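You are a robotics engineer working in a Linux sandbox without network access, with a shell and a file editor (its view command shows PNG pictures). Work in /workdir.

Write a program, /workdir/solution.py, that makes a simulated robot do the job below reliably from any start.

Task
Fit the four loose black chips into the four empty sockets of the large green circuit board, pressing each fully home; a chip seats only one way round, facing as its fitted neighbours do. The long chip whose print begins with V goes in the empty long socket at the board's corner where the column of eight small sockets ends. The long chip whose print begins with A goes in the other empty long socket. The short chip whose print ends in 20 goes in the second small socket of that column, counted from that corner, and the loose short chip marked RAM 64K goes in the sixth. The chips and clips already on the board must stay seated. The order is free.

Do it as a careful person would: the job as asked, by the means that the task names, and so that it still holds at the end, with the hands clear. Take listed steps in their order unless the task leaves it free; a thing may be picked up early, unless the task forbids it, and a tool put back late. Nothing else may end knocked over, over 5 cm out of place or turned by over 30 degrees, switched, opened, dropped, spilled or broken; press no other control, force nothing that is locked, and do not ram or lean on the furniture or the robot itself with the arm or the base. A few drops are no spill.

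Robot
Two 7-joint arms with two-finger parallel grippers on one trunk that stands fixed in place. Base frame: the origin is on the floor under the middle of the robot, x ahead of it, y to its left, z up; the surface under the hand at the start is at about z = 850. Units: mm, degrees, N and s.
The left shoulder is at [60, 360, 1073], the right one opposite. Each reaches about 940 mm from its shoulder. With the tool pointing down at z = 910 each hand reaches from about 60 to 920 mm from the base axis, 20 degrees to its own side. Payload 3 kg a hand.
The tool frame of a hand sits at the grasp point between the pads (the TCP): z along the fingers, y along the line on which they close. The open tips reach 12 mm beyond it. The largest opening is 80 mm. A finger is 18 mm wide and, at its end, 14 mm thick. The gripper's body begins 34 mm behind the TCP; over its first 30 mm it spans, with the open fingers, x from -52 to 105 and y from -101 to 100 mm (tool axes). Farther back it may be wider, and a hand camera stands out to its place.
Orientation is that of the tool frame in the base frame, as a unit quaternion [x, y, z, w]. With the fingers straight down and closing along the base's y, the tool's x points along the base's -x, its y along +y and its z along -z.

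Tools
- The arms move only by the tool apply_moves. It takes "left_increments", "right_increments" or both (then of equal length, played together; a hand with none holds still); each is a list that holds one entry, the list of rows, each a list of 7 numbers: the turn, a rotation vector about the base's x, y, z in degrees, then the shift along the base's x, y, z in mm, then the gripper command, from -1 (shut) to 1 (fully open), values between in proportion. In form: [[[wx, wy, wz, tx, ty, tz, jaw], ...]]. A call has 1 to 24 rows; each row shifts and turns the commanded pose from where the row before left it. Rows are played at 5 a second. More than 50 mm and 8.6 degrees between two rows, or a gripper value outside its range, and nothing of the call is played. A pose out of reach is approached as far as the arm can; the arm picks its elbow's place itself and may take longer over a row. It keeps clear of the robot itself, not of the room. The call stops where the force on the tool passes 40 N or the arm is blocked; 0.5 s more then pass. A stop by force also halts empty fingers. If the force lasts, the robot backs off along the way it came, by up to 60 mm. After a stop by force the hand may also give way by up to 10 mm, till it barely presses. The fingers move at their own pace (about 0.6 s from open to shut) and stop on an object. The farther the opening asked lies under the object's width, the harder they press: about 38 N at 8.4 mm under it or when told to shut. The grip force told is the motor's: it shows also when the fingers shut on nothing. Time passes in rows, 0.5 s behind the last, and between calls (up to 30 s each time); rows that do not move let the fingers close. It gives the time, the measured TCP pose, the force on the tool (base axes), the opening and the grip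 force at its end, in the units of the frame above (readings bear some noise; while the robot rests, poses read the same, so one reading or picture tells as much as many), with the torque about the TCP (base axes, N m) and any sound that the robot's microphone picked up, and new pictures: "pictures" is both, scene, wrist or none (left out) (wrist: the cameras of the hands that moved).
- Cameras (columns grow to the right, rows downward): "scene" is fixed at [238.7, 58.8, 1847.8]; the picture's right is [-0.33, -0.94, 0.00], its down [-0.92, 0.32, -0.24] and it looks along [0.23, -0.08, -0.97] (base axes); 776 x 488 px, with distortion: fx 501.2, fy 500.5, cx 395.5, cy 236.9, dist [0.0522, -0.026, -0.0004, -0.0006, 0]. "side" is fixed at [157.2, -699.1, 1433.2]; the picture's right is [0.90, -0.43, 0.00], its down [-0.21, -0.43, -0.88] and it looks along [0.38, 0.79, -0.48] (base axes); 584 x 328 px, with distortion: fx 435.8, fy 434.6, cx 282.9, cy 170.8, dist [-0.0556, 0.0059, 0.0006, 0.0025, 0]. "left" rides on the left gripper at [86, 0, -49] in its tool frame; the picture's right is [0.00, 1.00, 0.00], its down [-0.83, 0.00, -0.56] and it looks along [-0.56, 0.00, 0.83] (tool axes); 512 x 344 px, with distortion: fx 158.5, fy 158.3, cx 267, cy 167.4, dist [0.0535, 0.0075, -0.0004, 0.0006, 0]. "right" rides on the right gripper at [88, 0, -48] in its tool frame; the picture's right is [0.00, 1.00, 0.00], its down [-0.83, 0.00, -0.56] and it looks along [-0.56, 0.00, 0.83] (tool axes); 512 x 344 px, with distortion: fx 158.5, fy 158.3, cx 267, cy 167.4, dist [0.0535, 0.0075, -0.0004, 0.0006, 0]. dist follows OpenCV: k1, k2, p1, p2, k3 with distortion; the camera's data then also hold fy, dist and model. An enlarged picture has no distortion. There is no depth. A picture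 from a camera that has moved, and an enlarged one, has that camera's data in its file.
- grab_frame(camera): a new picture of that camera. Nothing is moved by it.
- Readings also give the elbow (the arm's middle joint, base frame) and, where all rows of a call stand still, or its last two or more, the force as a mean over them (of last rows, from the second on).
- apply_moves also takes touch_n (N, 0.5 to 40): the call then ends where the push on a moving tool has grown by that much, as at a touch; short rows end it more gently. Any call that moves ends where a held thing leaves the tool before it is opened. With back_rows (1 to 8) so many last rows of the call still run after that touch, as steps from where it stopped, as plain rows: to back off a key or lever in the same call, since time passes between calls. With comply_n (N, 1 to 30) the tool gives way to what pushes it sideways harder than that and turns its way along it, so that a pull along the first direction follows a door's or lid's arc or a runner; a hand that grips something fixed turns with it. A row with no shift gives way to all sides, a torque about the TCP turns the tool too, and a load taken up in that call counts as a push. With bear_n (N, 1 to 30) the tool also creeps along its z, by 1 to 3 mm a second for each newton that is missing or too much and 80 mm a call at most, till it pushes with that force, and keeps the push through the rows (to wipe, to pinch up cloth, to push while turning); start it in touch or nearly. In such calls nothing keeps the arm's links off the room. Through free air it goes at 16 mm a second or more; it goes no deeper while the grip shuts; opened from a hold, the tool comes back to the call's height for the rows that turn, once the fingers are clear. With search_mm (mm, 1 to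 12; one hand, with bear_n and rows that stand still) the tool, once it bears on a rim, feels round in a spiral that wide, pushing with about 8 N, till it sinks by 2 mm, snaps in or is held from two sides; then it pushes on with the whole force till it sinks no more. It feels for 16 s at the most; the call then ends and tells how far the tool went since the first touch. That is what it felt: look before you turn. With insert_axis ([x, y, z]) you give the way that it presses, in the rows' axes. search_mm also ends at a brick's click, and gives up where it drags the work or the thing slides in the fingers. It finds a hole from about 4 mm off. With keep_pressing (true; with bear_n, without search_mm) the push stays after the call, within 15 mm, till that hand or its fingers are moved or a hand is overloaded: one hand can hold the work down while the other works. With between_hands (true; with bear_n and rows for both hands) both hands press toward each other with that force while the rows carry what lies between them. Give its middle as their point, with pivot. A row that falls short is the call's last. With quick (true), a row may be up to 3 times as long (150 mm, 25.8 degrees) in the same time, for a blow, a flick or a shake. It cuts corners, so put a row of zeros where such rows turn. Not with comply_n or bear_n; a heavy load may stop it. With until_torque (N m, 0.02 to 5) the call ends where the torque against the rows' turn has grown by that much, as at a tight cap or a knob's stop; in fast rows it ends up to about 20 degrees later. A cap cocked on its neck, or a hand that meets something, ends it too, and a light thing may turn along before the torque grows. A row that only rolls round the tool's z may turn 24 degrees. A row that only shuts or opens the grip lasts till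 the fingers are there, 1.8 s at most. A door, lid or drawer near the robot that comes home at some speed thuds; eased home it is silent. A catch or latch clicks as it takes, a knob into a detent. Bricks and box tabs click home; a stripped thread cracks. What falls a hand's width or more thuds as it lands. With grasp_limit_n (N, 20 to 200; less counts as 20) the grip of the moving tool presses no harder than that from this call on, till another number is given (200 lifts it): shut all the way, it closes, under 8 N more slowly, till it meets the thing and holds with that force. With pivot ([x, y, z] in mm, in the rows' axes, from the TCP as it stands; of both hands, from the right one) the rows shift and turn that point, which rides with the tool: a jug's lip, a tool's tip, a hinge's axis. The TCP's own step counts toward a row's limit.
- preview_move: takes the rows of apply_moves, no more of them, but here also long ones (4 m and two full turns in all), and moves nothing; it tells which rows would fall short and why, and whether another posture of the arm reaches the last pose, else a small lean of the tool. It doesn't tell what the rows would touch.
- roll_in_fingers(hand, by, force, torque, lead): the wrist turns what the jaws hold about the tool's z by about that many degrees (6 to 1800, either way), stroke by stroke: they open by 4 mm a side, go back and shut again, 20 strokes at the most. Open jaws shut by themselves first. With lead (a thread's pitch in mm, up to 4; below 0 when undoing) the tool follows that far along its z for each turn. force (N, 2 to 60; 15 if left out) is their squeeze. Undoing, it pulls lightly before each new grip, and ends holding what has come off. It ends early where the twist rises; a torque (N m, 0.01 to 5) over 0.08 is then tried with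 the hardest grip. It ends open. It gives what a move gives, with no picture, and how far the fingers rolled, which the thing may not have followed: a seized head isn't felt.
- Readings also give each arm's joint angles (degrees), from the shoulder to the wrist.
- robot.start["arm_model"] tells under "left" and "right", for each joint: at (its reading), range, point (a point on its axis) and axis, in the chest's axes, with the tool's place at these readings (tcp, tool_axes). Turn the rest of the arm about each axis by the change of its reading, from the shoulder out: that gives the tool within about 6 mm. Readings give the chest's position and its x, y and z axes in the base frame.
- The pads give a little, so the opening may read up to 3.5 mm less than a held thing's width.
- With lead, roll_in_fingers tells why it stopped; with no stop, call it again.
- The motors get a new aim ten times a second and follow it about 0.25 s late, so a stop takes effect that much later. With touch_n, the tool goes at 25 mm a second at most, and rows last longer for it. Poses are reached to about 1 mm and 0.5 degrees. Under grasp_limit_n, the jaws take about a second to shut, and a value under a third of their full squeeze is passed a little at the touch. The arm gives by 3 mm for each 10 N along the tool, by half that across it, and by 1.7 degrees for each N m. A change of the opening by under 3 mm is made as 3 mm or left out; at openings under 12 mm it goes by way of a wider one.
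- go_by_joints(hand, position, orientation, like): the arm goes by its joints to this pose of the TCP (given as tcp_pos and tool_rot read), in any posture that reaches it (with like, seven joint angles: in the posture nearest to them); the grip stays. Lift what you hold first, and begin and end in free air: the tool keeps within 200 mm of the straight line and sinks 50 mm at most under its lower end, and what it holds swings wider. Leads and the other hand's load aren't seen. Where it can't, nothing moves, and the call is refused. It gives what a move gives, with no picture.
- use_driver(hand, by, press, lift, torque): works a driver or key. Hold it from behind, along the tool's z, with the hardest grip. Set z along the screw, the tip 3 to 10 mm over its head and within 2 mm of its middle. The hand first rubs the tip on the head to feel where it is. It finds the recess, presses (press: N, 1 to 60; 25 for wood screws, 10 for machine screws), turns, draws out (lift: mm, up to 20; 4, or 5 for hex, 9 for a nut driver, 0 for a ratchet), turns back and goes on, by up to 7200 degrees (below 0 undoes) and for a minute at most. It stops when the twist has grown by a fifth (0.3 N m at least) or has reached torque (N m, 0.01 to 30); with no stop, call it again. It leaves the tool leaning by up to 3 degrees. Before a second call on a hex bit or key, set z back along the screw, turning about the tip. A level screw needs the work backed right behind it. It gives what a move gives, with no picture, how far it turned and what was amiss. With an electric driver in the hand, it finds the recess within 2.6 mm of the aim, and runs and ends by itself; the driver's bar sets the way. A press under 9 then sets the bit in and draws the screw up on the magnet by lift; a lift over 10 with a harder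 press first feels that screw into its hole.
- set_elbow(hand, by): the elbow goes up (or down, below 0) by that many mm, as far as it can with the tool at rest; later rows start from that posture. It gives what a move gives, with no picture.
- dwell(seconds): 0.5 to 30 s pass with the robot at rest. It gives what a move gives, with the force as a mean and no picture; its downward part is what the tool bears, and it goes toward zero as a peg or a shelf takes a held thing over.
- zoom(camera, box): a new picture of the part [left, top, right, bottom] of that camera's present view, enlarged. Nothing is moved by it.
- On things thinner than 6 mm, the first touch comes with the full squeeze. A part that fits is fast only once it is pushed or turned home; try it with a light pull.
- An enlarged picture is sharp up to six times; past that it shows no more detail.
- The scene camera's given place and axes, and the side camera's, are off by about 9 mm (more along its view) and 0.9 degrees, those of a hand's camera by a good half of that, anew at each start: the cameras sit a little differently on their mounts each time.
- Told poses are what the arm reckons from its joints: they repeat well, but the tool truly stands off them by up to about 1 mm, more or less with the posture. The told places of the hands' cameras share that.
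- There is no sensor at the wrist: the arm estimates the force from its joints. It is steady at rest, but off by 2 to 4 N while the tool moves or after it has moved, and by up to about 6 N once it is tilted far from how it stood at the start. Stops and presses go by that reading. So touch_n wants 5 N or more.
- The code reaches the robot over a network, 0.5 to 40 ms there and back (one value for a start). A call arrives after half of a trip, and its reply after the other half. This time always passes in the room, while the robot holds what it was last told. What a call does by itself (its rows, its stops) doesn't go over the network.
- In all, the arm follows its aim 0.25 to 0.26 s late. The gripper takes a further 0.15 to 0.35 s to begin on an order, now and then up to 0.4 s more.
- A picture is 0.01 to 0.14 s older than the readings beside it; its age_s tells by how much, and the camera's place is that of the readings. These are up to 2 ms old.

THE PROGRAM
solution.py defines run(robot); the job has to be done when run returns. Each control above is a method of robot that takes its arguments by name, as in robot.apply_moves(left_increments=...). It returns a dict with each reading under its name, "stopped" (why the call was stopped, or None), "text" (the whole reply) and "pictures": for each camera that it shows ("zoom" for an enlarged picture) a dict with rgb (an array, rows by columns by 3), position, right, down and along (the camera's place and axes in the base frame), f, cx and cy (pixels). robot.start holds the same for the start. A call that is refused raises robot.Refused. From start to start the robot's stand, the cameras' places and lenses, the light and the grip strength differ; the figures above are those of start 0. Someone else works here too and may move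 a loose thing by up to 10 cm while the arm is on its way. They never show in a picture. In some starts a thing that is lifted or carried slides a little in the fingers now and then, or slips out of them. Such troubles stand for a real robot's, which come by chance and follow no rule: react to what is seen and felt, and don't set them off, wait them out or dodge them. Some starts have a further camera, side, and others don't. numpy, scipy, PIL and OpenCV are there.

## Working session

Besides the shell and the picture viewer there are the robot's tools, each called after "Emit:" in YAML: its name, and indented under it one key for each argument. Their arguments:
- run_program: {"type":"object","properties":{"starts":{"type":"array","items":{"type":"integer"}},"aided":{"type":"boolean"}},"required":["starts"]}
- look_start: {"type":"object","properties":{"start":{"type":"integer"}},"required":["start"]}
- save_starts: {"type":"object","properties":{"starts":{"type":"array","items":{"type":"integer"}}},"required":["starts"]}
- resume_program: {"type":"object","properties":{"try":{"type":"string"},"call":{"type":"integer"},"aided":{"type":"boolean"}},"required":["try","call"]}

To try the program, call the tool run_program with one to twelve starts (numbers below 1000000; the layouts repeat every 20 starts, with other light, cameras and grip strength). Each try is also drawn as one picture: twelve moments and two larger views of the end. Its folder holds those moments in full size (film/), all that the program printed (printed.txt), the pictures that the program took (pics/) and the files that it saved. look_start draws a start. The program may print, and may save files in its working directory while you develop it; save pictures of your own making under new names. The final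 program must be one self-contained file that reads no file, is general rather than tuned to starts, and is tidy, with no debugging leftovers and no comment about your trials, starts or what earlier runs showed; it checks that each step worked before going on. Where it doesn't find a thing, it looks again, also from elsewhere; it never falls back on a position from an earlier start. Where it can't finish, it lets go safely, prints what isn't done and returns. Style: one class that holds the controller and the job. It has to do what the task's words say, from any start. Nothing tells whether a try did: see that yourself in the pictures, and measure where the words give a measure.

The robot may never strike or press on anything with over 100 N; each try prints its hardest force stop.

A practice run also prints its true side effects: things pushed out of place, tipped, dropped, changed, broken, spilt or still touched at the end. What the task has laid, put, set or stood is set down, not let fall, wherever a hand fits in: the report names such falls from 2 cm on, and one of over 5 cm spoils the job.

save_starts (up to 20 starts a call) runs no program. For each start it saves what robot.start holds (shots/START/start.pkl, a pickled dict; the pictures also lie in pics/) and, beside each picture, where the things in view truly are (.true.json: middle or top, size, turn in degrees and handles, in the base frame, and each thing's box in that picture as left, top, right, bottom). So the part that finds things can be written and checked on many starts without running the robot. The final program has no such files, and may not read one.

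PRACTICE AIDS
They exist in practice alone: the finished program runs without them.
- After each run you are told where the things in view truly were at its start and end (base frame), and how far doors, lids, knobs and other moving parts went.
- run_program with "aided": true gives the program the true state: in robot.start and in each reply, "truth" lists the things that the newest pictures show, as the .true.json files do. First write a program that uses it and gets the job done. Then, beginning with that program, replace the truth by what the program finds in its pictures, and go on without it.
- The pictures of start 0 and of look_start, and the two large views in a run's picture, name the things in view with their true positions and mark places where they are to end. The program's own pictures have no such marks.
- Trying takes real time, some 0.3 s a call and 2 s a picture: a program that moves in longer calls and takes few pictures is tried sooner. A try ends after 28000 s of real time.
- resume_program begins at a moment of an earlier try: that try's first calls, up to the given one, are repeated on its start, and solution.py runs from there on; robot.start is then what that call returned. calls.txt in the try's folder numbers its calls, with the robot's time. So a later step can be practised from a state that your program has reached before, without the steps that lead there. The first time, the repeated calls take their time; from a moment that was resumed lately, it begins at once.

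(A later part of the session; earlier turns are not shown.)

View /workdir/view/scene0.png

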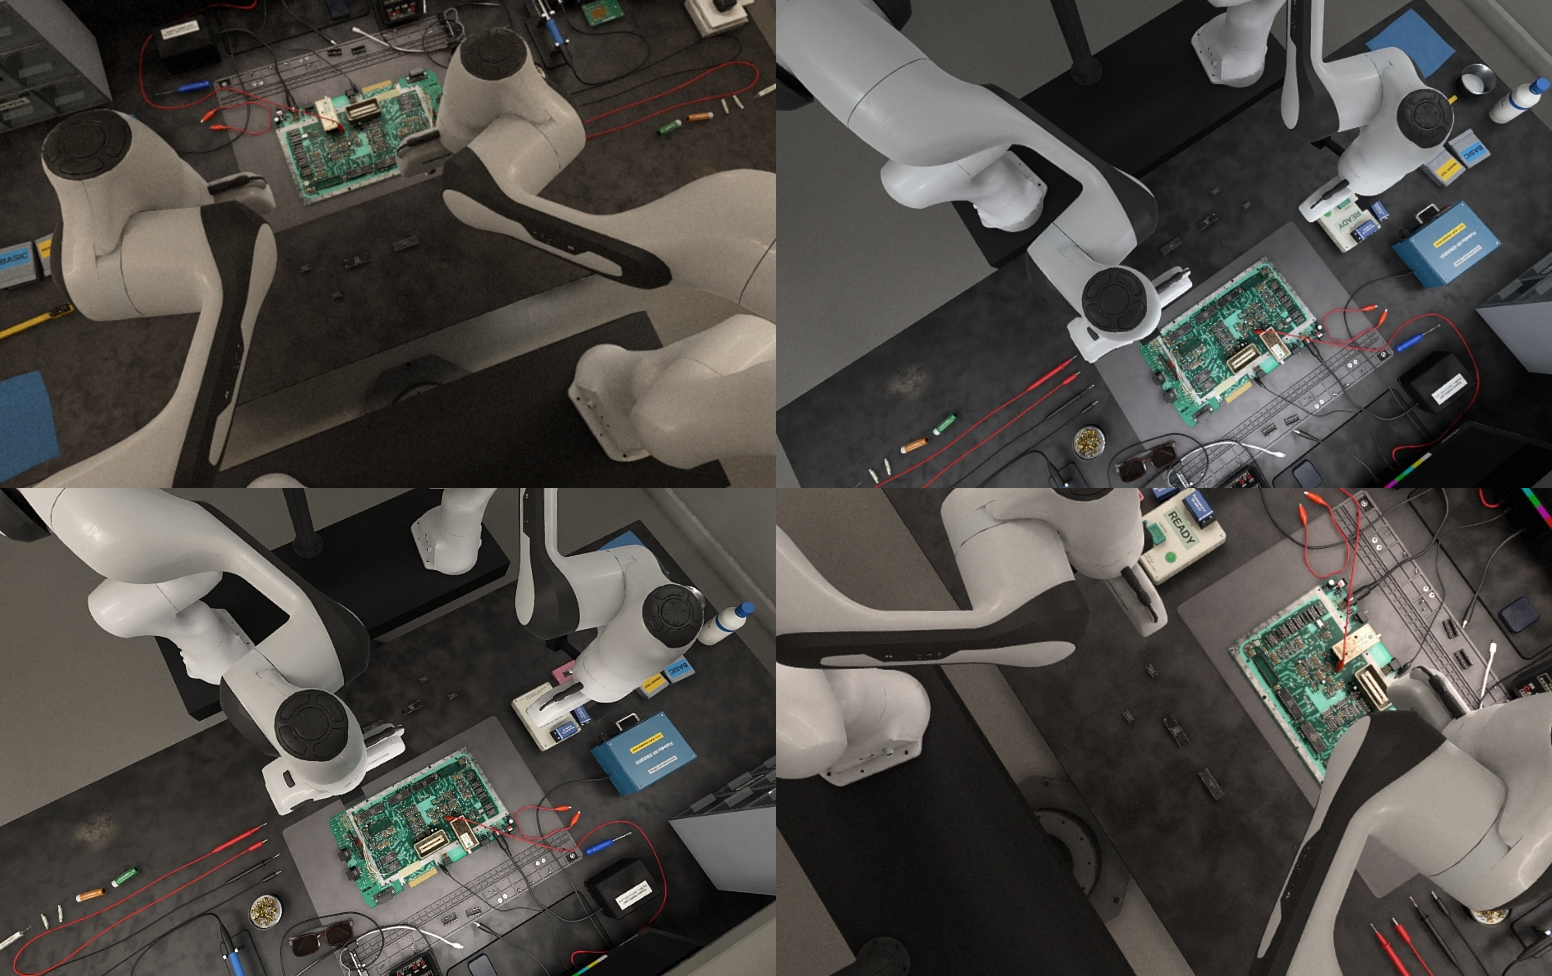

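View /workdir/view/scene4.png

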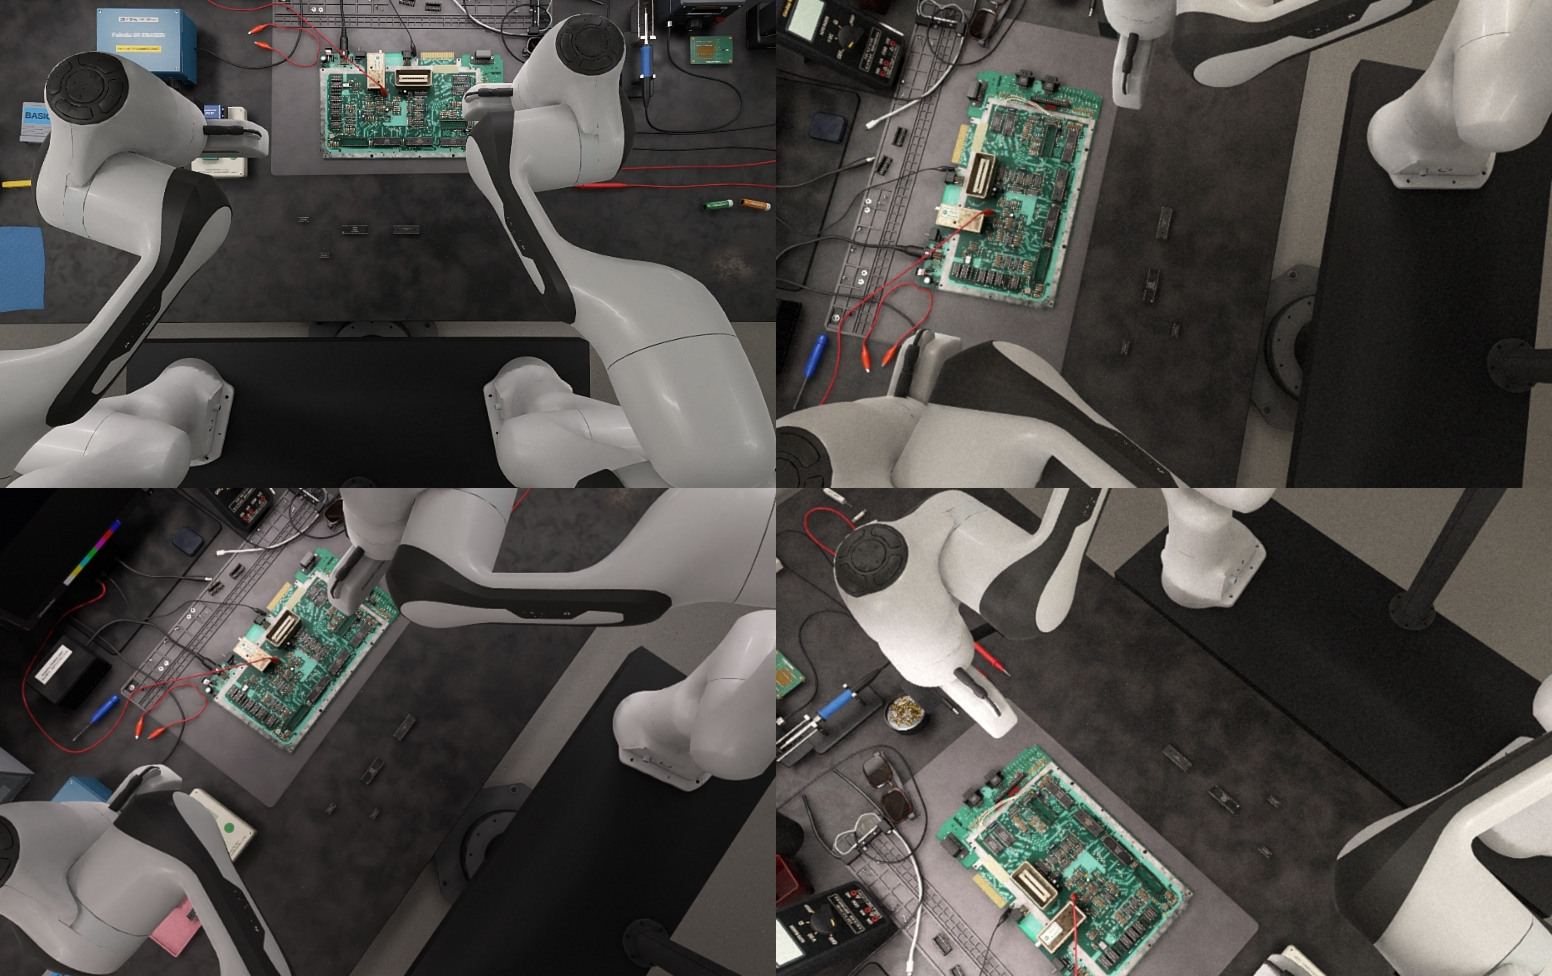

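View /workdir/view/scene12.png

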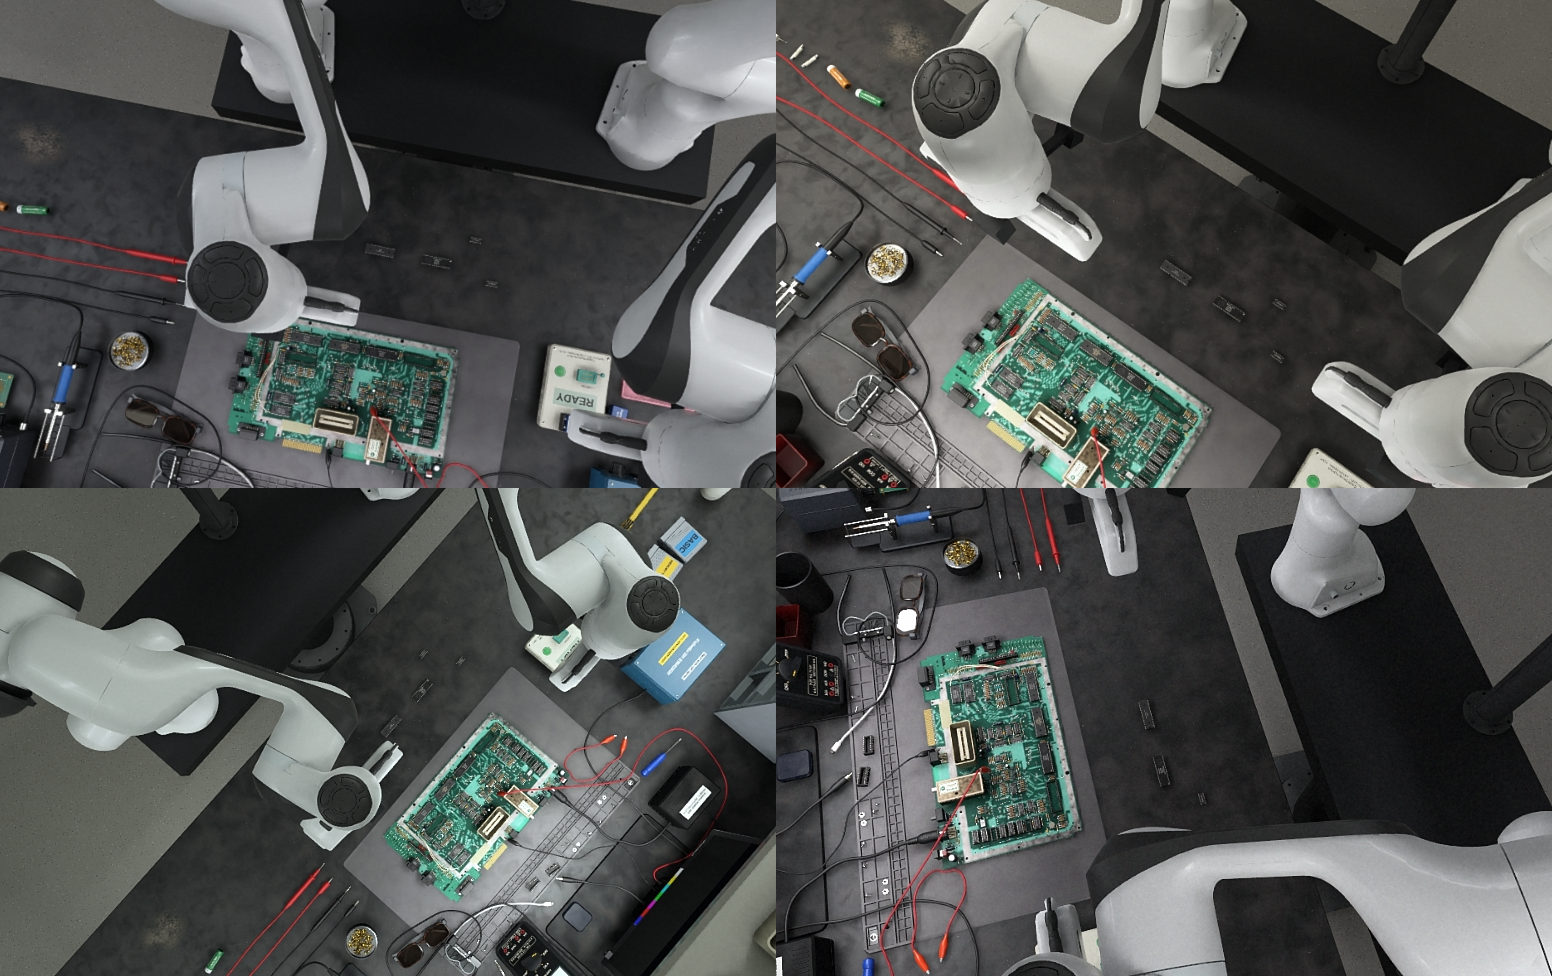

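```bash
cd /workdir && mkdir -p dev && cat > dev/base.py <<'E'
import pickle, time
import numpy as np, cv2
from scipy.spatial.transform import Rotation as Rot
DOWN = Rot.from_quat([0,1,0,0])
def project(p, X):
    X=np.atleast_2d(X)-p['position']
    z=X@p['along']; x=X@p['right']/z; y=X@p['down']/z
    if p.get('dist') is not None:
        k1,k2,p1,p2,k3=p['dist']; r=x*x+y*y; g=1+k1*r+k2*r*r+k3*r**3
        x,y=x*g+2*p1*x*y+p2*(r+2*x*x), y*g+p1*(r+2*y*y)+2*p2*x*y
    return np.stack([p['cx']+p['f']*x,p['cy']+p.get('fy',p['f'])*y],-1)
class B:
    def __init__(s,robot):
        s.r=robot; s.st=robot.start; s.jaw={'left':1.,'right':1.}; s.saved={}
        s.cmd={h:(np.array(s.st[h+'_tcp_pos'],float),Rot.from_quat(s.st[h+'_tool_rot'])) for h in s.jaw}
    def pos(s,h): return np.array(s.st[h+'_tcp_pos'],float)
    def rot(s,h): return Rot.from_quat(s.st[h+'_tool_rot'])
    def move(s,h,p,R=DOWN,jaw=None,step=45,extra=0,**kw):
        if jaw is not None: s.jaw[h]=jaw
        d=np.array(p,float)-s.pos(h); w=np.degrees((R*s.rot(h).inv()).as_rotvec())
        n=int(max(1,np.ceil(np.linalg.norm(d)/step),np.ceil(np.linalg.norm(w)/8)))
        rows=[[*(w/n),*(d/n),s.jaw[h]]]*n+[[0,0,0,0,0,0,s.jaw[h]]]*extra
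        for i in range(0,len(rows),24):
            s.st=s.r.apply_moves(**{h+'_increments':[[list(map(float,r)) for r in rows[i:i+24]]]},**kw)
        print(h,'to',np.round(p,1),'at',s.pos(h),s.st[h+'_tool_rot'],'F',s.st[h+'_contact_force'],'w',s.st[h+'_grip_width'],s.st[h+'_grasp_force'],'t',s.st['clock'],s.st['stopped'])
        return s.st
    def keep(s,name,p,h=None):
        p=dict(p)
        if h in('left','right'): p['tcp']=s.pos(h); p['quat']=s.rot(h).as_quat(); p['width']=s.st[h+'_grip_width']
        s.saved[name]=p; return p
    def grab(s,name,cam):
        r=s.r.grab_frame(camera=cam); p=s.keep(name,r['pictures'][cam],cam); p['truth']=r.get('truth'); return p
    def zoom(s,name,cam,p,X,w=85,h=57):
        u,v=project(p,X)[0]; H,W=p['rgb'].shape[:2]
        l=int(np.clip(u-w/2,0,W-w)); t=int(np.clip(v-h/2,0,H-h))
        r=s.r.zoom(camera=cam,box=[l,t,l+w,t+h]); z=s.keep(name,r['pictures']['zoom'],cam); z['box']=[l,t,l+w,t+h]; z['truth']=r.get('truth'); s.last=r; return z
    def dump(s):
        pickle.dump(s.saved,open('saved.pkl','wb'))
E
cat dev/base.py > solution.py; cat >> solution.py <<'E'
def run(robot):
    b=B(robot)
    try:
        b.move('left',[450,420,1100]); print(b.st['text']); print(b.st.keys())
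        b.move('right',[450,-420,1100])
        p=b.grab('scene','scene')
        z=b.zoom('s_board','scene',p,[693,-66,860],240,150); print(b.last['text'],{k:(v if k!='rgb' else v.shape) for k,v in z.items() if k!='truth'})
        z=b.zoom('s_chips','scene',p,[440,50,855],130,82); print({k:(v if k!='rgb' else v.shape) for k,v in z.items() if k!='truth'})
        z=b.zoom('s_col','scene',p,[680,50,860],90,90); print({k:(v if k!='rgb' else v.shape) for k,v in z.items() if k!='truth'})
        for n,(x,y) in dict(A=(450,-50),V=(450,50),U=(400,110),S=(470,150)).items():
            b.move('right',[x+70,y,910],extra=1)
            p=b.grab('w_'+n,'right')
            z=b.zoom('z_'+n,'right',p,[x,y,857],*((128,86) if n in 'AV' else (85,57))); print({k:(v if k!='rgb' else v.shape) for k,v in z.items() if k!='truth'})
        b.move('right',[540,100,960])
        for n,(x,y) in dict(c1=(630,70),c2=(700,80),c3=(650,-60),c4=(660,-150)).items():
            b.move('right',[x+50,y,950],extra=1)
            p=b.grab('w_'+n,'right')
            z=b.zoom('z_'+n,'right',p,[x,y,860],128,86)
        b.move('right',[500,-150,950],jaw=-1,extra=4)
        p=b.grab('w_shut','right')
        z=b.zoom('z_shut','right',p,b.pos('right'),128,86)
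    finally:
        b.dump()
E
```

```text
(no output)
```

Emit:
run_program:
  starts: [0]
  aided: true

```text
start 0: the program ran to its end; ended at 20 s after 34 calls; force stops 0; side effects: none; picture: runs/002_start0/film.png
truly, at the start (base frame, mm): circuit board middle [693.0, -66.0, 865.0], turned -90.0 degrees; sound chip middle [450.0, -50.0, 854.0], turned -90.0 degrees; processor chip middle [622.0, -76.0, 861.0], turned -90.0 degrees; display chip middle [622.0, -13.0, 861.0], turned -90.0 degrees; test key middle [592.0, 280.0, 878.0], slid to -0.0 (shut 0.0, open 2.0); video chip middle [450.0, 50.0, 854.0], turned -90.0 degrees; spare memory chip middle [470.0, 150.0, 853.0], turned -90.0 degrees; red crocodile clip middle [712.0, -8.0, 886.0], turned -90.0 degrees; memory chip tester middle [618.0, 310.0, 872.0], turned -90.0 degrees; block battery middle [670.0, 319.0, 888.0], turned -90.0 degrees; red banana plug middle [566.0, -395.0, 855.0], turned 63.0 degrees; U11 memory chip middle [400.0, 110.0, 853.0], turned -90.0 degrees; silicone work mat middle [738.0, -62.0, 852.0], turned -91.0 degrees; red test probe middle [534.0, -416.0, 856.0], turned -90.0 degrees; U16 memory chip middle [654.0, 86.0, 861.0], turned -90.0 degrees; black banana plug middle [638.0, -395.0, 855.0], turned 82.0 degrees
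truly, at the end (base frame, mm): circuit board middle [693.0, -66.0, 865.0], turned -90.0 degrees; sound chip middle [450.0, -50.0, 854.0], turned -90.0 degrees; processor chip middle [622.0, -76.0, 861.0], turned -90.0 degrees; display chip middle [622.0, -13.0, 861.0], turned -90.0 degrees; video chip middle [450.0, 50.0, 854.0], turned -90.0 degrees; windowed chip middle [553.0, 428.0, 859.0], turned -92.0 degrees; red crocodile clip middle [712.0, -8.0, 886.0], turned -90.0 degrees; red banana plug middle [566.0, -395.0, 855.0], turned 63.0 degrees; chip tray middle [572.0, 450.0, 854.0], turned -90.0 degrees; windowed chip middle [591.0, 428.0, 859.0], turned -87.0 degrees; silicone work mat middle [738.0, -62.0, 852.0], turned -91.0 degrees; red test probe middle [534.0, -416.0, 856.0], turned -90.0 degrees; colour trimmer middle [633.0, 94.0, 860.0], turned to 40.0 degrees (shut 0.0, open 240.0); U11 memory chip middle [400.0, 110.0, 853.0], turned -90.0 degrees; U16 memory chip middle [654.0, 86.0, 861.0], turned -90.0 degrees; black banana plug middle [638.0, -395.0, 855.0], turned 82.0 degrees
truly, parts that move: test key slides from 0 (shut) to 2 (open) mm: -0 at the start, -0 to -0 on the way, -0 at the end; eraser timer dial turns from 0 (shut) to 270 (open) degrees: 0 at the start, 0 to 0 on the way, 0 at the end; eraser start key slides from 0 (shut) to 2 (open) mm: -0 at the start, -0 to -0 on the way, -0 at the end; colour trimmer turns from 0 (shut) to 240 (open) degrees: 40 at the start, 40 to 40 on the way, 40 at the end; tester socket lever turns from 0 (shut) to 85 (open) degrees: 0 at the start, 0 to 0 on the way, 0 at the end; board power switch turns from 0 (shut) to 22 (open) degrees: -0 at the start, -0 to -0 on the way, -0 at the end
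y([ 0.5609, -0.0017, -0.8279]), 'f': 641.0, 'cx': 260.0, 'cy': 462.3, 'age_s': 0.051, 'rgb': (346, 512, 3), 'tcp': array([519.9, -50.1, 909.5]), 'quat': array([ 0.      ,  0.999999, -0.001   , -0.001   ]), 'width': 80.1, 'box': [202, 51, 330, 137]}
right to [520  50 910] at [519.9  49.5 910.4] [0.0, 1.0, -0.001, -0.001] F [-0.9, -0.5, -1.8] w 80.1 0.0 t 7.8 None
{'position': array([433.4,  50.2, 958. ]), 'right': array([ 7.0e-04,  1.0e+00, -1.5e-03]), 'down': array([8.275e-01, 3.000e-04, 5.614e-01]), 'along': array([ 0.5614, -0.0016, -0.8275]), 'f': 641.0, 'cx': 256.2, 'cy': 466.1, 'age_s': 0.048, 'rgb': (346, 512, 3), 'tcp': array([519.9,  49.5, 910.4]), 'quat': array([ 0.      ,  0.999999, -0.001   , -0.001   ]), 'width': 80.1, 'box': [203, 50, 331, 136]}
right to [470 110 910] at [470.7 110.3 910. ] [0.001, 1.0, 0.002, 0.001] F [0.2, 0.8, 0.1] w 80.1 0.1 t 9.1 None
{'position': array([383.6, 110.7, 956.9]), 'right': array([0.0024, 1.    , 0.0048]), 'down': array([ 0.8254, -0.0047,  0.5645]), 'along': array([ 0.5645,  0.0025, -0.8254]), 'f': 963.2, 'cx': 270.9, 'cy': 619.9, 'age_s': 0.022, 'rgb': (346, 512, 3), 'tcp': array([470.7, 110.3, 910. ]), 'quat': array([0.001     , 0.999997  , 0.00199999, 0.001     ]), 'width': 80.1, 'box': [222, 64, 307, 121]}
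right to [540 150 910] at [539.9 150.1 910.3] [0.001, 1.0, -0.002, 0.0] F [-1.2, 0.3, -1.2] w 80.1 0.1 t 10.2 None
{'position': array([453.4, 150.5, 957.7]), 'right': array([ 0.0021,  1.    , -0.0029]), 'down': array([ 8.268e-01, -1.000e-04,  5.624e-01]), 'along': array([ 0.5624, -0.0036, -0.8268]), 'f': 963.2, 'cx': 259.2, 'cy': 619.9, 'age_s': 0.046, 'rgb': (346, 512, 3), 'tcp': array([539.9, 150.1, 910.3]), 'quat': array([ 0.001    ,  0.9999975, -0.002    ,  0.       ]), 'width': 80.1, 'box': [224, 64, 309, 121]}
right to [540 100 960] at [539.9  99.7 959.4] [0.001, 1.0, -0.001, 0.001] F [-1.0, 0.5, -1.7] w 80.1 0.0 t 11.3 None
right to [680  70 950] at [680.1  69.8 950.9] [-0.004, 1.0, 0.001, 0.0] F [-0.9, 0.5, -2.0] w 80.1 0.2 t 12.8 None
right to [750  80 950] at [731.9  78.  950. ] [0.0, 1.0, 0.002, 0.002] F [0.4, 2.0, -2.2] w 80.1 0.0 t 13.9 None
right to [700 -60 950] at [700.1 -60.1 950. ] [0.0, 1.0, -0.002, -0.003] F [-1.1, 2.0, -0.2] w 80.1 0.1 t 15.8 None
right to [ 710 -150  950] at [ 709.8 -150.9  950.3] [0.0, 1.0, 0.002, -0.002] F [0.0, 0.3, -3.0] w 80.1 0.0 t 17.2 None
right to [ 500 -150  950] at [ 500.  -149.1  949.7] [0.0, 1.0, -0.001, 0.002] F [-0.4, 0.4, -0.4] w 0.0 28.6 t 19.6 None
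```

```bash
cd /workdir && ls -R runs | head -70; head -c 3500 runs/002_start0/printed.txt; cat runs/002_start0/calls.txt | cut -c1-200 | head -20
```

```text
runs:
002_start0

runs/002_start0:
calls.txt
film
film.png
pics
printed.txt
saved.pkl
solution.py

runs/002_start0/film:
00_0s.png
01_0s.png
02_3s.png
03_3s.png
04_3s.png
05_9s.png
06_9s.png
07_16s.png
08_16s.png
09_16s.png
10_20s.png
11_20s.png

runs/002_start0/pics:
000_left.json
000_left.png
000_right.json
000_right.png
000_scene.json
000_scene.png
000_side.json
000_side.png
003_scene.json
003_scene.png
004_zoom.json
004_zoom.png
005_zoom.json
005_zoom.png
006_zoom.json
006_zoom.png
008_right.json
008_right.png
009_zoom.json
009_zoom.png
011_right.json
011_right.png
012_zoom.json
012_zoom.png
015_right.json
015_right.png
016_zoom.json
016_zoom.png
018_right.json
018_right.png
019_zoom.json
019_zoom.png
022_right.json
022_right.png
023_zoom.json
023_zoom.png
025_right.json
025_right.png
026_zoom.json
026_zoom.png
029_right.json
029_right.png
030_zoom.json
left to [ 450  420 1100] at [ 449.8  420.8 1099.7] [0.001, 1.0, -0.002, 0.001] F [2.1, -1.1, -1.6] w 80.1 0.1 t 1.5 None
clock: 1.5
left_tcp_pos: [449.8, 420.8, 1099.7]
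left_tool_rot: [0.001, 1.0, -0.002, 0.001]
left_contact_force: [2.1, -1.1, -1.6]
left_torque: [0.2, 0.15, -0.02]
left_grip_width: 80.1
left_grasp_force: 0.1
left_joint angles: [-1.5, -28.6, -6.7, 142.8, -3.3, 65.6, -6.1]
left_elbow: [-19.1, 368.1, 1390.1]
right_tcp_pos: [509.1, -151.6, 1070.1]
right_tool_rot: [0.0, 1.0, 0.0, 0.0]
right_contact_force: [-1.0, 0.1, -0.9]
right_torque: [0.0, -0.08, 0.01]
right_grip_width: 80.1
right_grasp_force: 0.0
right_joint angles: [19.3, -8.8, 5.4, 128.9, 1.0, 59.9, 24.2]
right_elbow: [88.2, -342.0, 1397.9]
left joints allow a turn about the tool's z of: [250.0, -180.0]
chest position: [-0.1, -0.1, 1073.0]
chest axes: [[1.0, 0.0, 0.0], [0.0, 1.0, 0.0002], [0.0, -0.0002, 1.0]]
dict_keys(['stopped', 'text', 'clock', 'left_tcp_pos', 'left_tool_rot', 'left_contact_force', 'left_torque', 'left_grip_width', 'left_grasp_force', 'left_joint angles', 'left_elbow', 'right_tcp_pos', 'right_tool_rot', 'right_contact_force', 'right_torque', 'right_grip_width', 'right_grasp_force', 'right_joint angles', 'right_elbow', "left joints allow a turn about the tool's z of", 'chest position', 'chest axes', 'truth', 'pictures'])
right to [ 450 -420 1100] at [ 450.1 -419.3 1099.6] [-0.001, 1.0, 0.002, 0.001] F [1.5, -0.1, -2.2] w 80.1 0.1 t 3.5 None
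3.24 times; it has an f, cx and cy of its own {'position': array([ 238.7,   58.8, 1847.8]), 'right': array([-0.3305, -0.9438,  0.    ]), 'down': array([-0.9156,  0.3206, -0.2426]), 'along': array([ 0.2289, -0.0802, -0.9701]), 'f': 1625.8, 'cx': 437.5, 'cy': 572.6, 'age_s': 0.038, 'rgb': (487, 776, 3), 'box': [260, 60, 500, 210]}
{'position': array([ 238.7,   58.8, 1847.8]), 'right': array([-0.3305, -0.9438,  0.    ]), 'down': array([-0.9156,  0.3206, -0.2426]), 'along': array([ 0.2289, -0.0802, -0.9701]), 'f': 2977.0, 'cx': 562.6, 'cy': 88.3, 'age_s': 0.025, 'rgb': (487, 776, 3), 'box': [301, 222, 431, 304]}
{'position': array([ 238.7,   58.8, 1847.8]), 'right': array([-0.3305, -0.9438,  0.    ]), 'down': array([-0.9156,  0.3206, -0.2426]), 'along': array([ 0.2289, -0.0802, -0.9701]), 'f': 2719.4, 'cx': 742.2, 'cy': 676.3, 'age_s': 0.055, 'rgb': (487, 776, 3), 'box': [285, 112, 375, 202]}
right to [520 -50 910] at [519.9 -50.1 909.5] [0.0, 1.0, -0.001, -0.001] F [-0.5, 1.1, -0.6] w 80.1 0.0 t 6.3 None
{'position': array([433.1, -49.7, 957.1]), 'right': array([ 8.0e-04,  1.0e+00, -1.5e-03]), 'down': array([8.279e-01, 2.000e-04, 5.609e-01]), 'along': array([ 0.5609, -0.0017, -0.8279]), 'f': 641.0, 'cx': 260.0, 'cy': 462.3, 'age_s': 0.051, 'rgb': (346, 512, 3), 'tcp': array([519.9, -50.1, 909.5]), 'quat': array([ 0.      ,  0.999999, -0.001   , -0.001   ]), 'width': 80.1, 'box': [202, 51, 330, 137]}
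right to [520  50 910] at [519.9  49.5 910.4] [0.0, 1.0, -0.001, -0.001] F [-0.9, -0.5, -1.8] w 80.1 0.0 t 7.8 None
{'position': array([433.4,  50.2, 958. ]), 'right': array([ 7.0e-04,  1.0e+00, -1.5e-03]), 'down': array([8.275e-01, 3.000e-04, 5.614e-01]), 'along': array([ 0.5614, -0.0016, -0.8275]), 'f': 641.0, 'cx': 256.2, 'cy': 466.1, 'age_s': 0.048, 'rgb': (346, 512, 3), 'tcp': array([519.9,  49.5, 910.4]), 'quat': array([ 0.      ,  0.999999, -0.001   , -0.001   ]), 'width': 80.1, 'box': [203, 50, 331, 136]}
right to [470 110 910] at [470.7 110.3 910. ] [0.001, 1.0, 0.002, 0.001] F [0.2, 0.8, 0.1] w 80.1 0.1 t 9.1 Non1 1.5 s apply_moves
2 3.5 s apply_moves
3 3.5 s grab_frame
4 3.5 s zoom
5 3.5 s zoom
6 3.5 s zoom
7 6.3 s apply_moves
8 6.3 s grab_frame
9 6.3 s zoom
10 7.8 s apply_moves
11 7.8 s grab_frame
12 7.8 s zoom
13 9.1 s apply_moves
14 9.1 s grab_frame
15 9.1 s zoom
16 10.2 s apply_moves
17 10.2 s grab_frame
18 10.3 s zoom
19 11.3 s apply_moves
20 12.8 s apply_moves
```

```bash
cd /workdir && cat > dev/mont.py <<'E'
import pickle,sys,numpy as np,cv2
def mont(ims,cols,out,labels=None,gamma=1):
    H=max(i.shape[0] for i in ims);W=max(i.shape[1] for i in ims)
    rows=(len(ims)+cols-1)//cols
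    M=np.zeros((rows*H,cols*W,3),np.uint8)
    for k,i in enumerate(ims):
        if i.ndim==2: i=np.dstack([i]*3)
        i=(255*(np.clip(i,0,255)/255.)**gamma).astype(np.uint8).copy()
        if labels: cv2.putText(i,str(labels[k]),(3,12),0,.45,(255,255,0),1)
        M[k//cols*H:k//cols*H+i.shape[0],k%cols*W:k%cols*W+i.shape[1]]=i
    cv2.imwrite(out,M[...,::-1])
if __name__=='__main__':
    d=pickle.load(open(sys.argv[1]+'/saved.pkl','rb'))
    ns=sys.argv[4:]
    mont([d[n]['rgb'] for n in ns],int(sys.argv[3]),sys.argv[2],ns)
E
python3 dev/mont.py runs/002_start0 view/a.png 2 scene s_board s_chips s_col
python3 dev/mont.py runs/002_start0 view/b.png 3 z_A z_V w_V z_U z_S w_shut
python3 dev/mont.py runs/002_start0 view/c.png 3 w_c1 z_c1 z_c2 w_c4 z_c3 z_c4
```

```text
(no output)
```

View /workdir/view/a.png

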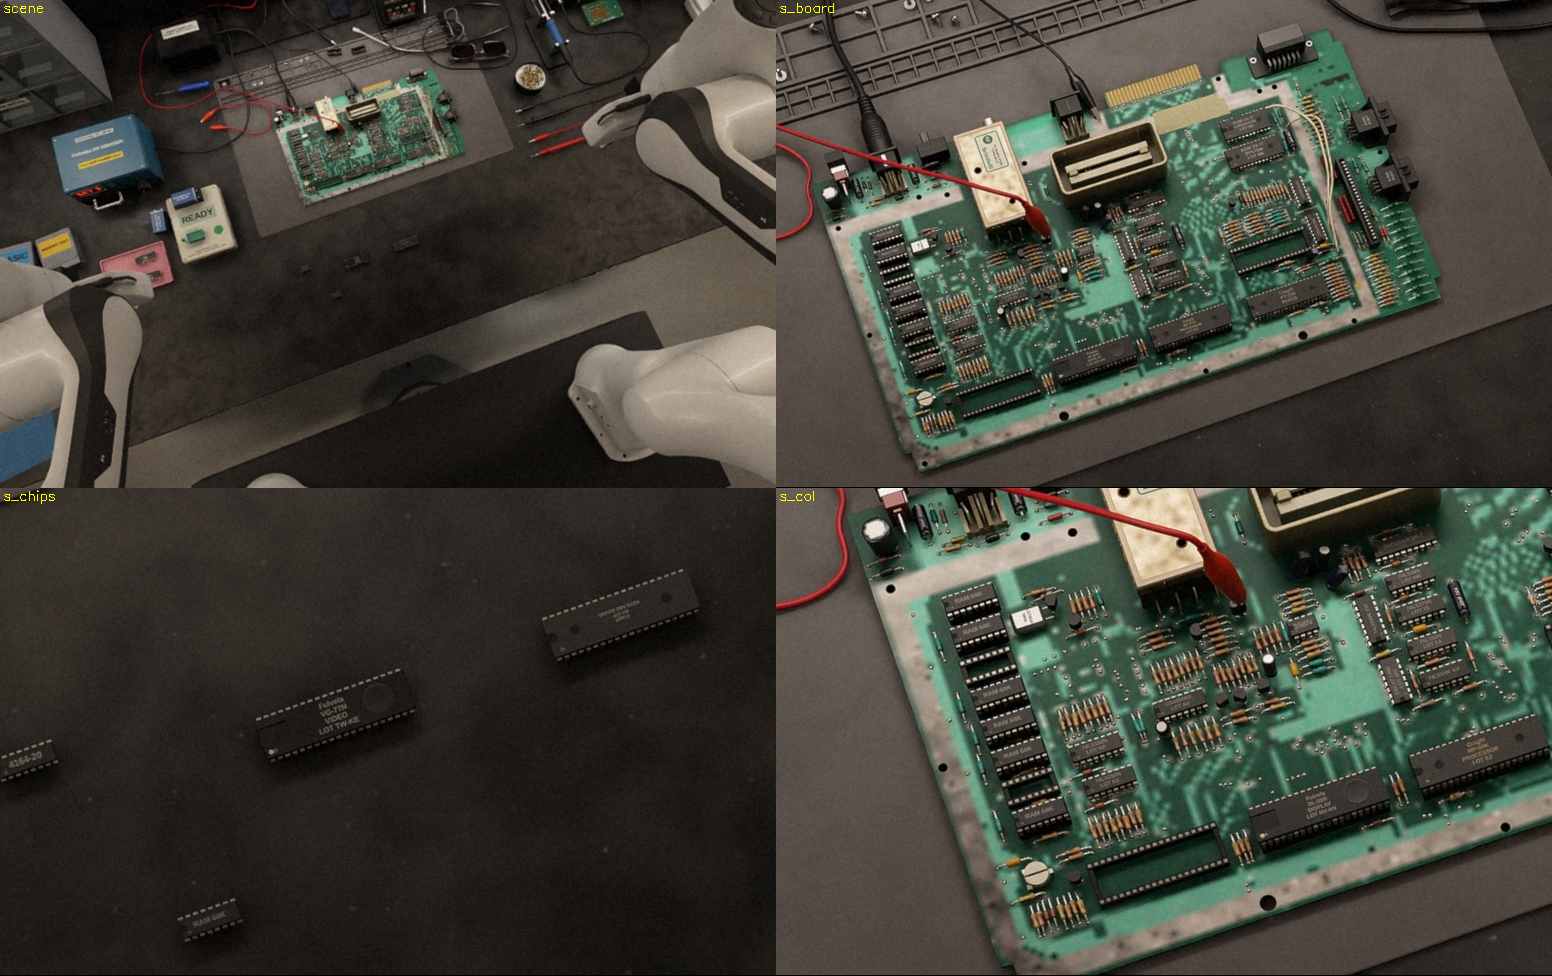

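View /workdir/view/b.png

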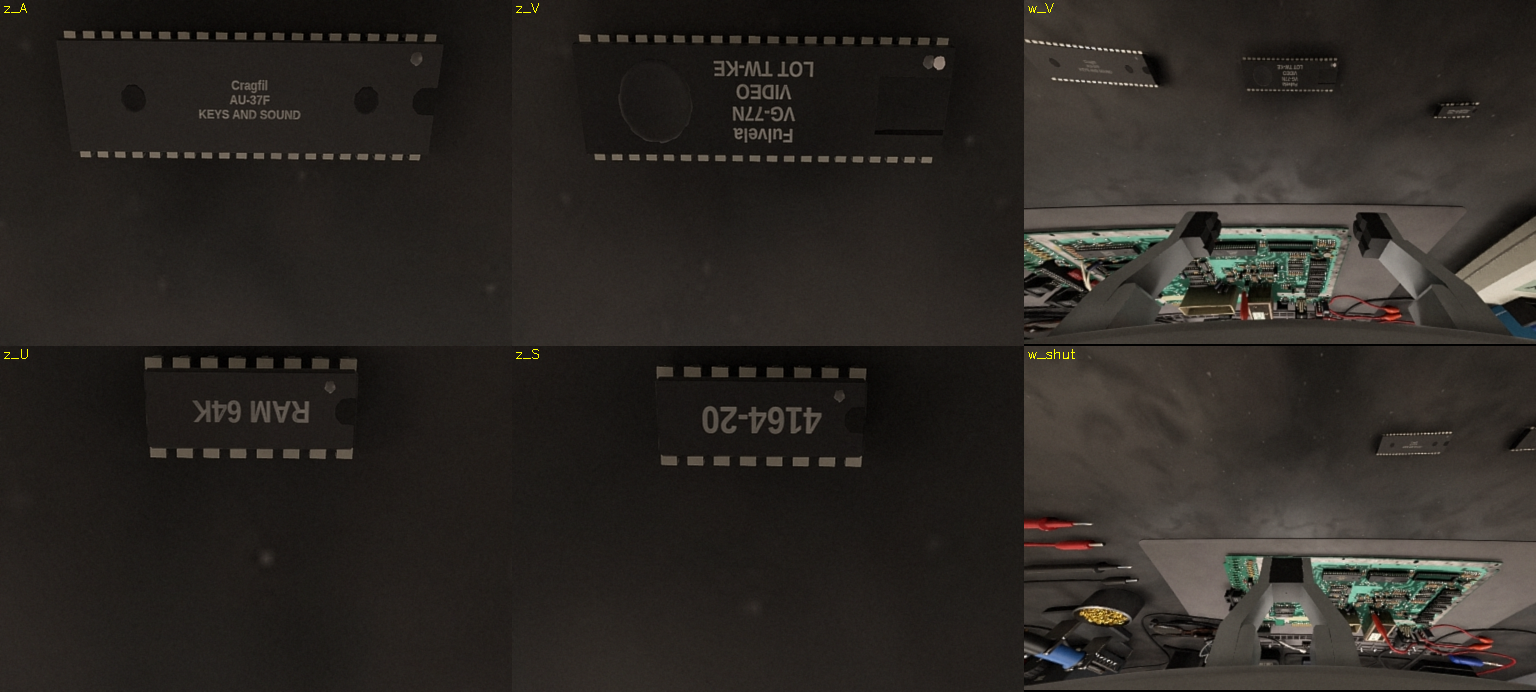

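View /workdir/view/c.png

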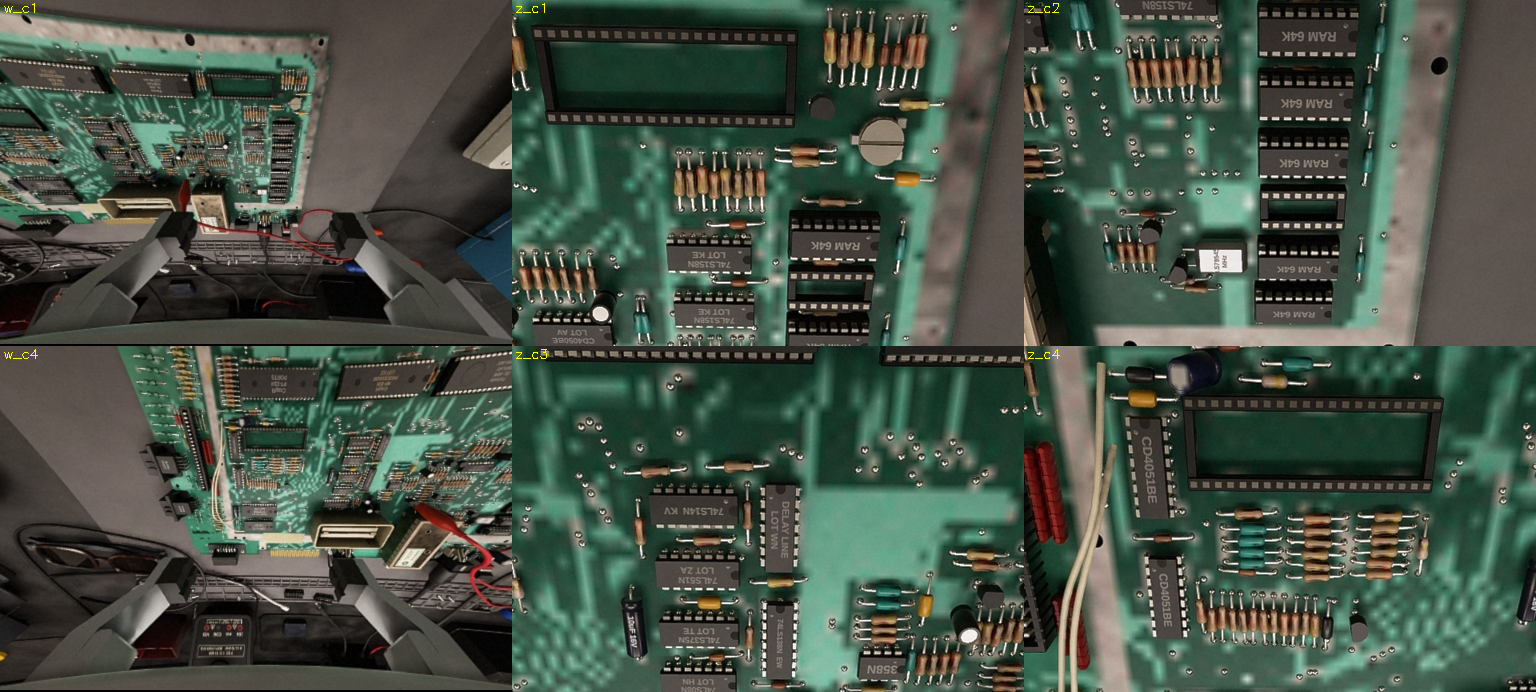

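```bash
cd /workdir && cat dev/base.py > solution.py; cat >> solution.py <<'E'
def yawed(a,pitch=0,roll=0): return Rot.from_euler('z',a,degrees=True)*Rot.from_euler('y',pitch,degrees=True)*Rot.from_euler('x',roll,degrees=True)*DOWN
def run(robot):
    b=B(robot)
    h='left'
    try:
        b.move('right',[450,-420,1100])
        C=np.array([450,50,856.])
        k=0
        for a,pi,ro,back,side,z in [(0,0,0,86,0,900),(0,0,0,0,0,890),(0,0,0,50,30,940),(60,0,0,50,0,900),(-60,0,0,50,0,900),(0,20,0,30,0,900),(0,0,20,50,0,920)]:
            R=yawed(a,pi,ro); o=Rot.from_euler('z',a,degrees=True).apply([back,side,0])
            b.move(h,[C[0]+o[0],C[1]+o[1],z],R,extra=2)
            p=b.grab(f'w{k}',h)
            d=(C-p['position'])@p['along']; w=int(158*75/d)
            b.zoom(f'cal{k}',h,p,C,w,int(w*.67) if a==0 else w); k+=1
        b.move(h,[500,50,890],jaw=-1,extra=3)
        p=b.grab('f0',h); b.zoom('fz0',h,p,b.pos(h)-[0,0,4])
        b.move(h,[500,50,866]); b.move(h,[500,50,856],step=1,touch_n=6); print(b.st['text'])
        b.st=robot.dwell(seconds=1); print(b.st['text'])
        p=b.grab('ft',h); b.zoom('fzt',h,p,b.pos(h)-[0,0,4])
        b.move(h,[500,50,890],jaw=-0.3,extra=3)
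        p=b.grab('f1',h); b.zoom('fz1',h,p,b.pos(h)-[0,0,4])
        b.move(h,[450,50,890],jaw=0.6,extra=3)
        b.move(h,[450,50,866],step=8,extra=2)
        p=b.grab('g0',h); b.zoom('gz0',h,p,b.pos(h)-[0,0,10],128,86)
        b.move(h,[450,50,866],jaw=-1,extra=4); print(b.st['text'])
        p=b.grab('g1',h); b.zoom('gz1',h,p,b.pos(h)-[0,0,10],128,86)
        b.move(h,[450,50,900],step=10,extra=2)
        p=b.grab('g2',h); b.zoom('gz2',h,p,b.pos(h)-[0,0,10],100,67)
        b.move(h,[622,50,900],extra=2)
        p=b.grab('g3',h); b.zoom('gz3',h,p,b.pos(h)-[0,0,22],100,67)
        b.move(h,[622,50,882],extra=2)
        p=b.grab('g4',h); b.zoom('gz4',h,p,b.pos(h)-[0,0,14],100,67)
        print([t for t in p['truth'] if 'video' in t['name']])
        p=b.grab('side','side'); b.zoom('sz','side',p,b.pos(h),150,85)
        b.move('right',[620,-280,1000],yawed(80,-25))
        p=b.grab('other','right'); b.zoom('oz','right',p,b.pos(h)+[30,0,20],128,86)
    finally:
        b.dump()
E
```

```text
(no output)
```

Emit:
run_program:
  starts: [0]
  aided: true

```text
start 0: the program ran to its end; ended at 37 s after 54 calls; force stops 0; side effects: video chip is still touched; picture: runs/003_start0/film.png
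truly, at the start (base frame, mm): circuit board middle [693.0, -66.0, 865.0], turned -90.0 degrees; sound chip middle [450.0, -50.0, 854.0], turned -90.0 degrees; processor chip middle [622.0, -76.0, 861.0], turned -90.0 degrees; display chip middle [622.0, -13.0, 861.0], turned -90.0 degrees; test key middle [592.0, 280.0, 878.0], slid to -0.0 (shut 0.0, open 2.0); video chip middle [450.0, 50.0, 854.0], turned -90.0 degrees; spare memory chip middle [470.0, 150.0, 853.0], turned -90.0 degrees; red crocodile clip middle [712.0, -8.0, 886.0], turned -90.0 degrees; memory chip tester middle [618.0, 310.0, 872.0], turned -90.0 degrees; block battery middle [670.0, 319.0, 888.0], turned -90.0 degrees; red banana plug middle [566.0, -395.0, 855.0], turned 63.0 degrees; U11 memory chip middle [400.0, 110.0, 853.0], turned -90.0 degrees; silicone work mat middle [738.0, -62.0, 852.0], turned -91.0 degrees; red test probe middle [534.0, -416.0, 856.0], turned -90.0 degrees; U16 memory chip middle [654.0, 86.0, 861.0], turned -90.0 degrees; black banana plug middle [638.0, -395.0, 855.0], turned 82.0 degrees
truly, at the end (base frame, mm): circuit board middle [693.0, -66.0, 865.0], turned -90.0 degrees; video chip middle [621.0, 50.0, 869.0], turned -90.0 degrees; U16 memory chip middle [654.0, 86.0, 861.0], turned -90.0 degrees; display chip middle [622.0, -13.0, 861.0], turned -90.0 degrees; U14 memory chip middle [679.0, 86.0, 861.0], turned -90.0 degrees; U13 memory chip middle [692.0, 86.0, 861.0], turned -90.0 degrees; U12 memory chip middle [705.0, 86.0, 861.0], turned -90.0 degrees; red crocodile clip middle [712.0, -8.0, 886.0], turned -90.0 degrees; U10 memory chip middle [732.0, 86.0, 861.0], turned -90.0 degrees; processor chip middle [622.0, -76.0, 861.0],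 turned -90.0 degrees; U9 memory chip middle [746.0, 85.0, 861.0], turned -90.0 degrees; silicone work mat middle [738.0, -62.0, 852.0], turned -91.0 degrees; spare memory chip middle [470.0, 150.0, 853.0], turned -90.0 degrees; black banana plug middle [638.0, -395.0, 855.0], turned 82.0 degrees; board power switch middle [801.0, 99.0, 867.0], turned to -0.0 degrees (shut 0.0, open 22.0); red banana plug middle [566.0, -395.0, 855.0], turned 63.0 degrees
truly, parts that move: test key slides from 0 (shut) to 2 (open) mm: -0 at the start, -0 to -0 on the way, -0 at the end; colour trimmer turns from 0 (shut) to 240 (open) degrees: 40 at the start, 40 to 40 on the way, 40 at the end; board power switch turns from 0 (shut) to 22 (open) degrees: -0 at the start, -0 to -0 on the way, -0 at the end
0.62]
left_torque: [0.11, 0.23, 0.2]
left_grip_width: 0.0
left_grasp_force: 29.0
left_joint angles: [17.2, 18.4, 17.3, 129.9, -9.6, 32.6, 41.8]
left_elbow: [219.0, 285.0, 1348.1]
right_tcp_pos: [450.1, -420.1, 1099.9]
right_tool_rot: [0.0, 1.0, 0.0, 0.0]
right_contact_force: [0.4, 0.4, -1.1]
right_mean force: [0.44, 0.47, -1.11]
right_torque: [0.15, 0.11, -0.18]
right_grip_width: 80.1
right_grasp_force: 0.1
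right_joint angles: [5.4, -29.1, -12.7, 142.6, -6.7, 65.9, -3.0]
right_elbow: [-20.9, -386.0, 1388.0]
chest position: [-0.1, 0.1, 1073.0]
chest axes: [[1.0, 0.0, 0.0], [0.0, 1.0, 0.0], [0.0, 0.0, 1.0]]
left to [500  50 890] at [499.9  49.8 889.7] [0.0, 1.0, 0.002, 0.002] F [1.9, -1.1, -0.8] w 28.1 0.0 t 24.9 None
left to [450  50 890] at [449.7  50.1 890. ] [0.0, 1.0, 0.002, 0.002] F [1.9, -0.8, -2.5] w 64.0 0.0 t 26.5 None
left to [450  50 866] at [450.1  50.4 866.2] [0.0, 1.0, -0.003, 0.0] F [0.9, -0.5, -1.5] w 64.0 0.0 t 28.2 None
left to [450  50 866] at [450.5  50.1 866.3] [0.0, 1.0, 0.0, -0.002] F [0.5, 0.0, 2.1] w 50.7 37.9 t 29.8 None
clock: 29.8
left_tcp_pos: [450.5, 50.1, 866.3]
left_tool_rot: [0.0, 1.0, 0.0, -0.002]
left_contact_force: [0.5, 0.0, 2.1]
left_mean force: [0.43, 0.13, 0.93]
left_torque: [-0.03, 0.07, -0.08]
left_grip_width: 50.7
left_grasp_force: 37.9
left_joint angles: [18.6, 12.9, 19.0, 137.7, -8.0, 30.4, 44.1]
left_elbow: [190.0, 287.8, 1363.8]
right_tcp_pos: [450.1, -420.1, 1099.9]
right_tool_rot: [0.0, 1.0, 0.0, 0.0]
right_contact_force: [0.4, 2.7, -0.8]
right_mean force: [0.33, 2.51, -0.65]
right_torque: [0.01, 0.13, -0.09]
right_grip_width: 80.1
right_grasp_force: 0.1
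right_joint angles: [5.4, -29.1, -12.7, 142.6, -6.7, 65.9, -3.0]
right_elbow: [-20.9, -386.0, 1388.0]
left joints allow a turn about the tool's z of: [290.0, -80.0]
chest position: [-0.1, 0.1, 1073.0]
chest axes: [[1.0, 0.0, 0.0], [0.0, 1.0, 0.0], [0.0, 0.0, 1.0]]
left to [450  50 900] at [449.5  49.7 899.5] [0.0, 1.0, 0.001, -0.002] F [1.0, -1.3, -2.3] w 50.7 37.7 t 31.5 None
left to [622  50 900] at [622.4  50.3 900.3] [0.0, 1.0, 0.0, 0.003] F [-0.4, -0.4, -1.9] w 50.7 37.9 t 33.3 None
left to [622  50 882] at [622.   49.7 882.2] [0.0, 1.0, 0.001, -0.001] F [0.6, -1.4, -1.7] w 50.7 38.1 t 34.4 None
[{'name': 'video chip', 'centre': [622.0, 50.0, 869.0], 'size': [52.0, 15.0, 7.0], 'yaw': -90.0, 'tilt': 0, 'foot_top_z': [866.0, 873.0]}]
right to [ 620 -280 1000] at [ 619.8 -280.1  999.5] [-0.627, 0.747, 0.141, 0.168] F [0.7, -0.6, 0.0] w 80.1 0.1 t 37.2 None
```

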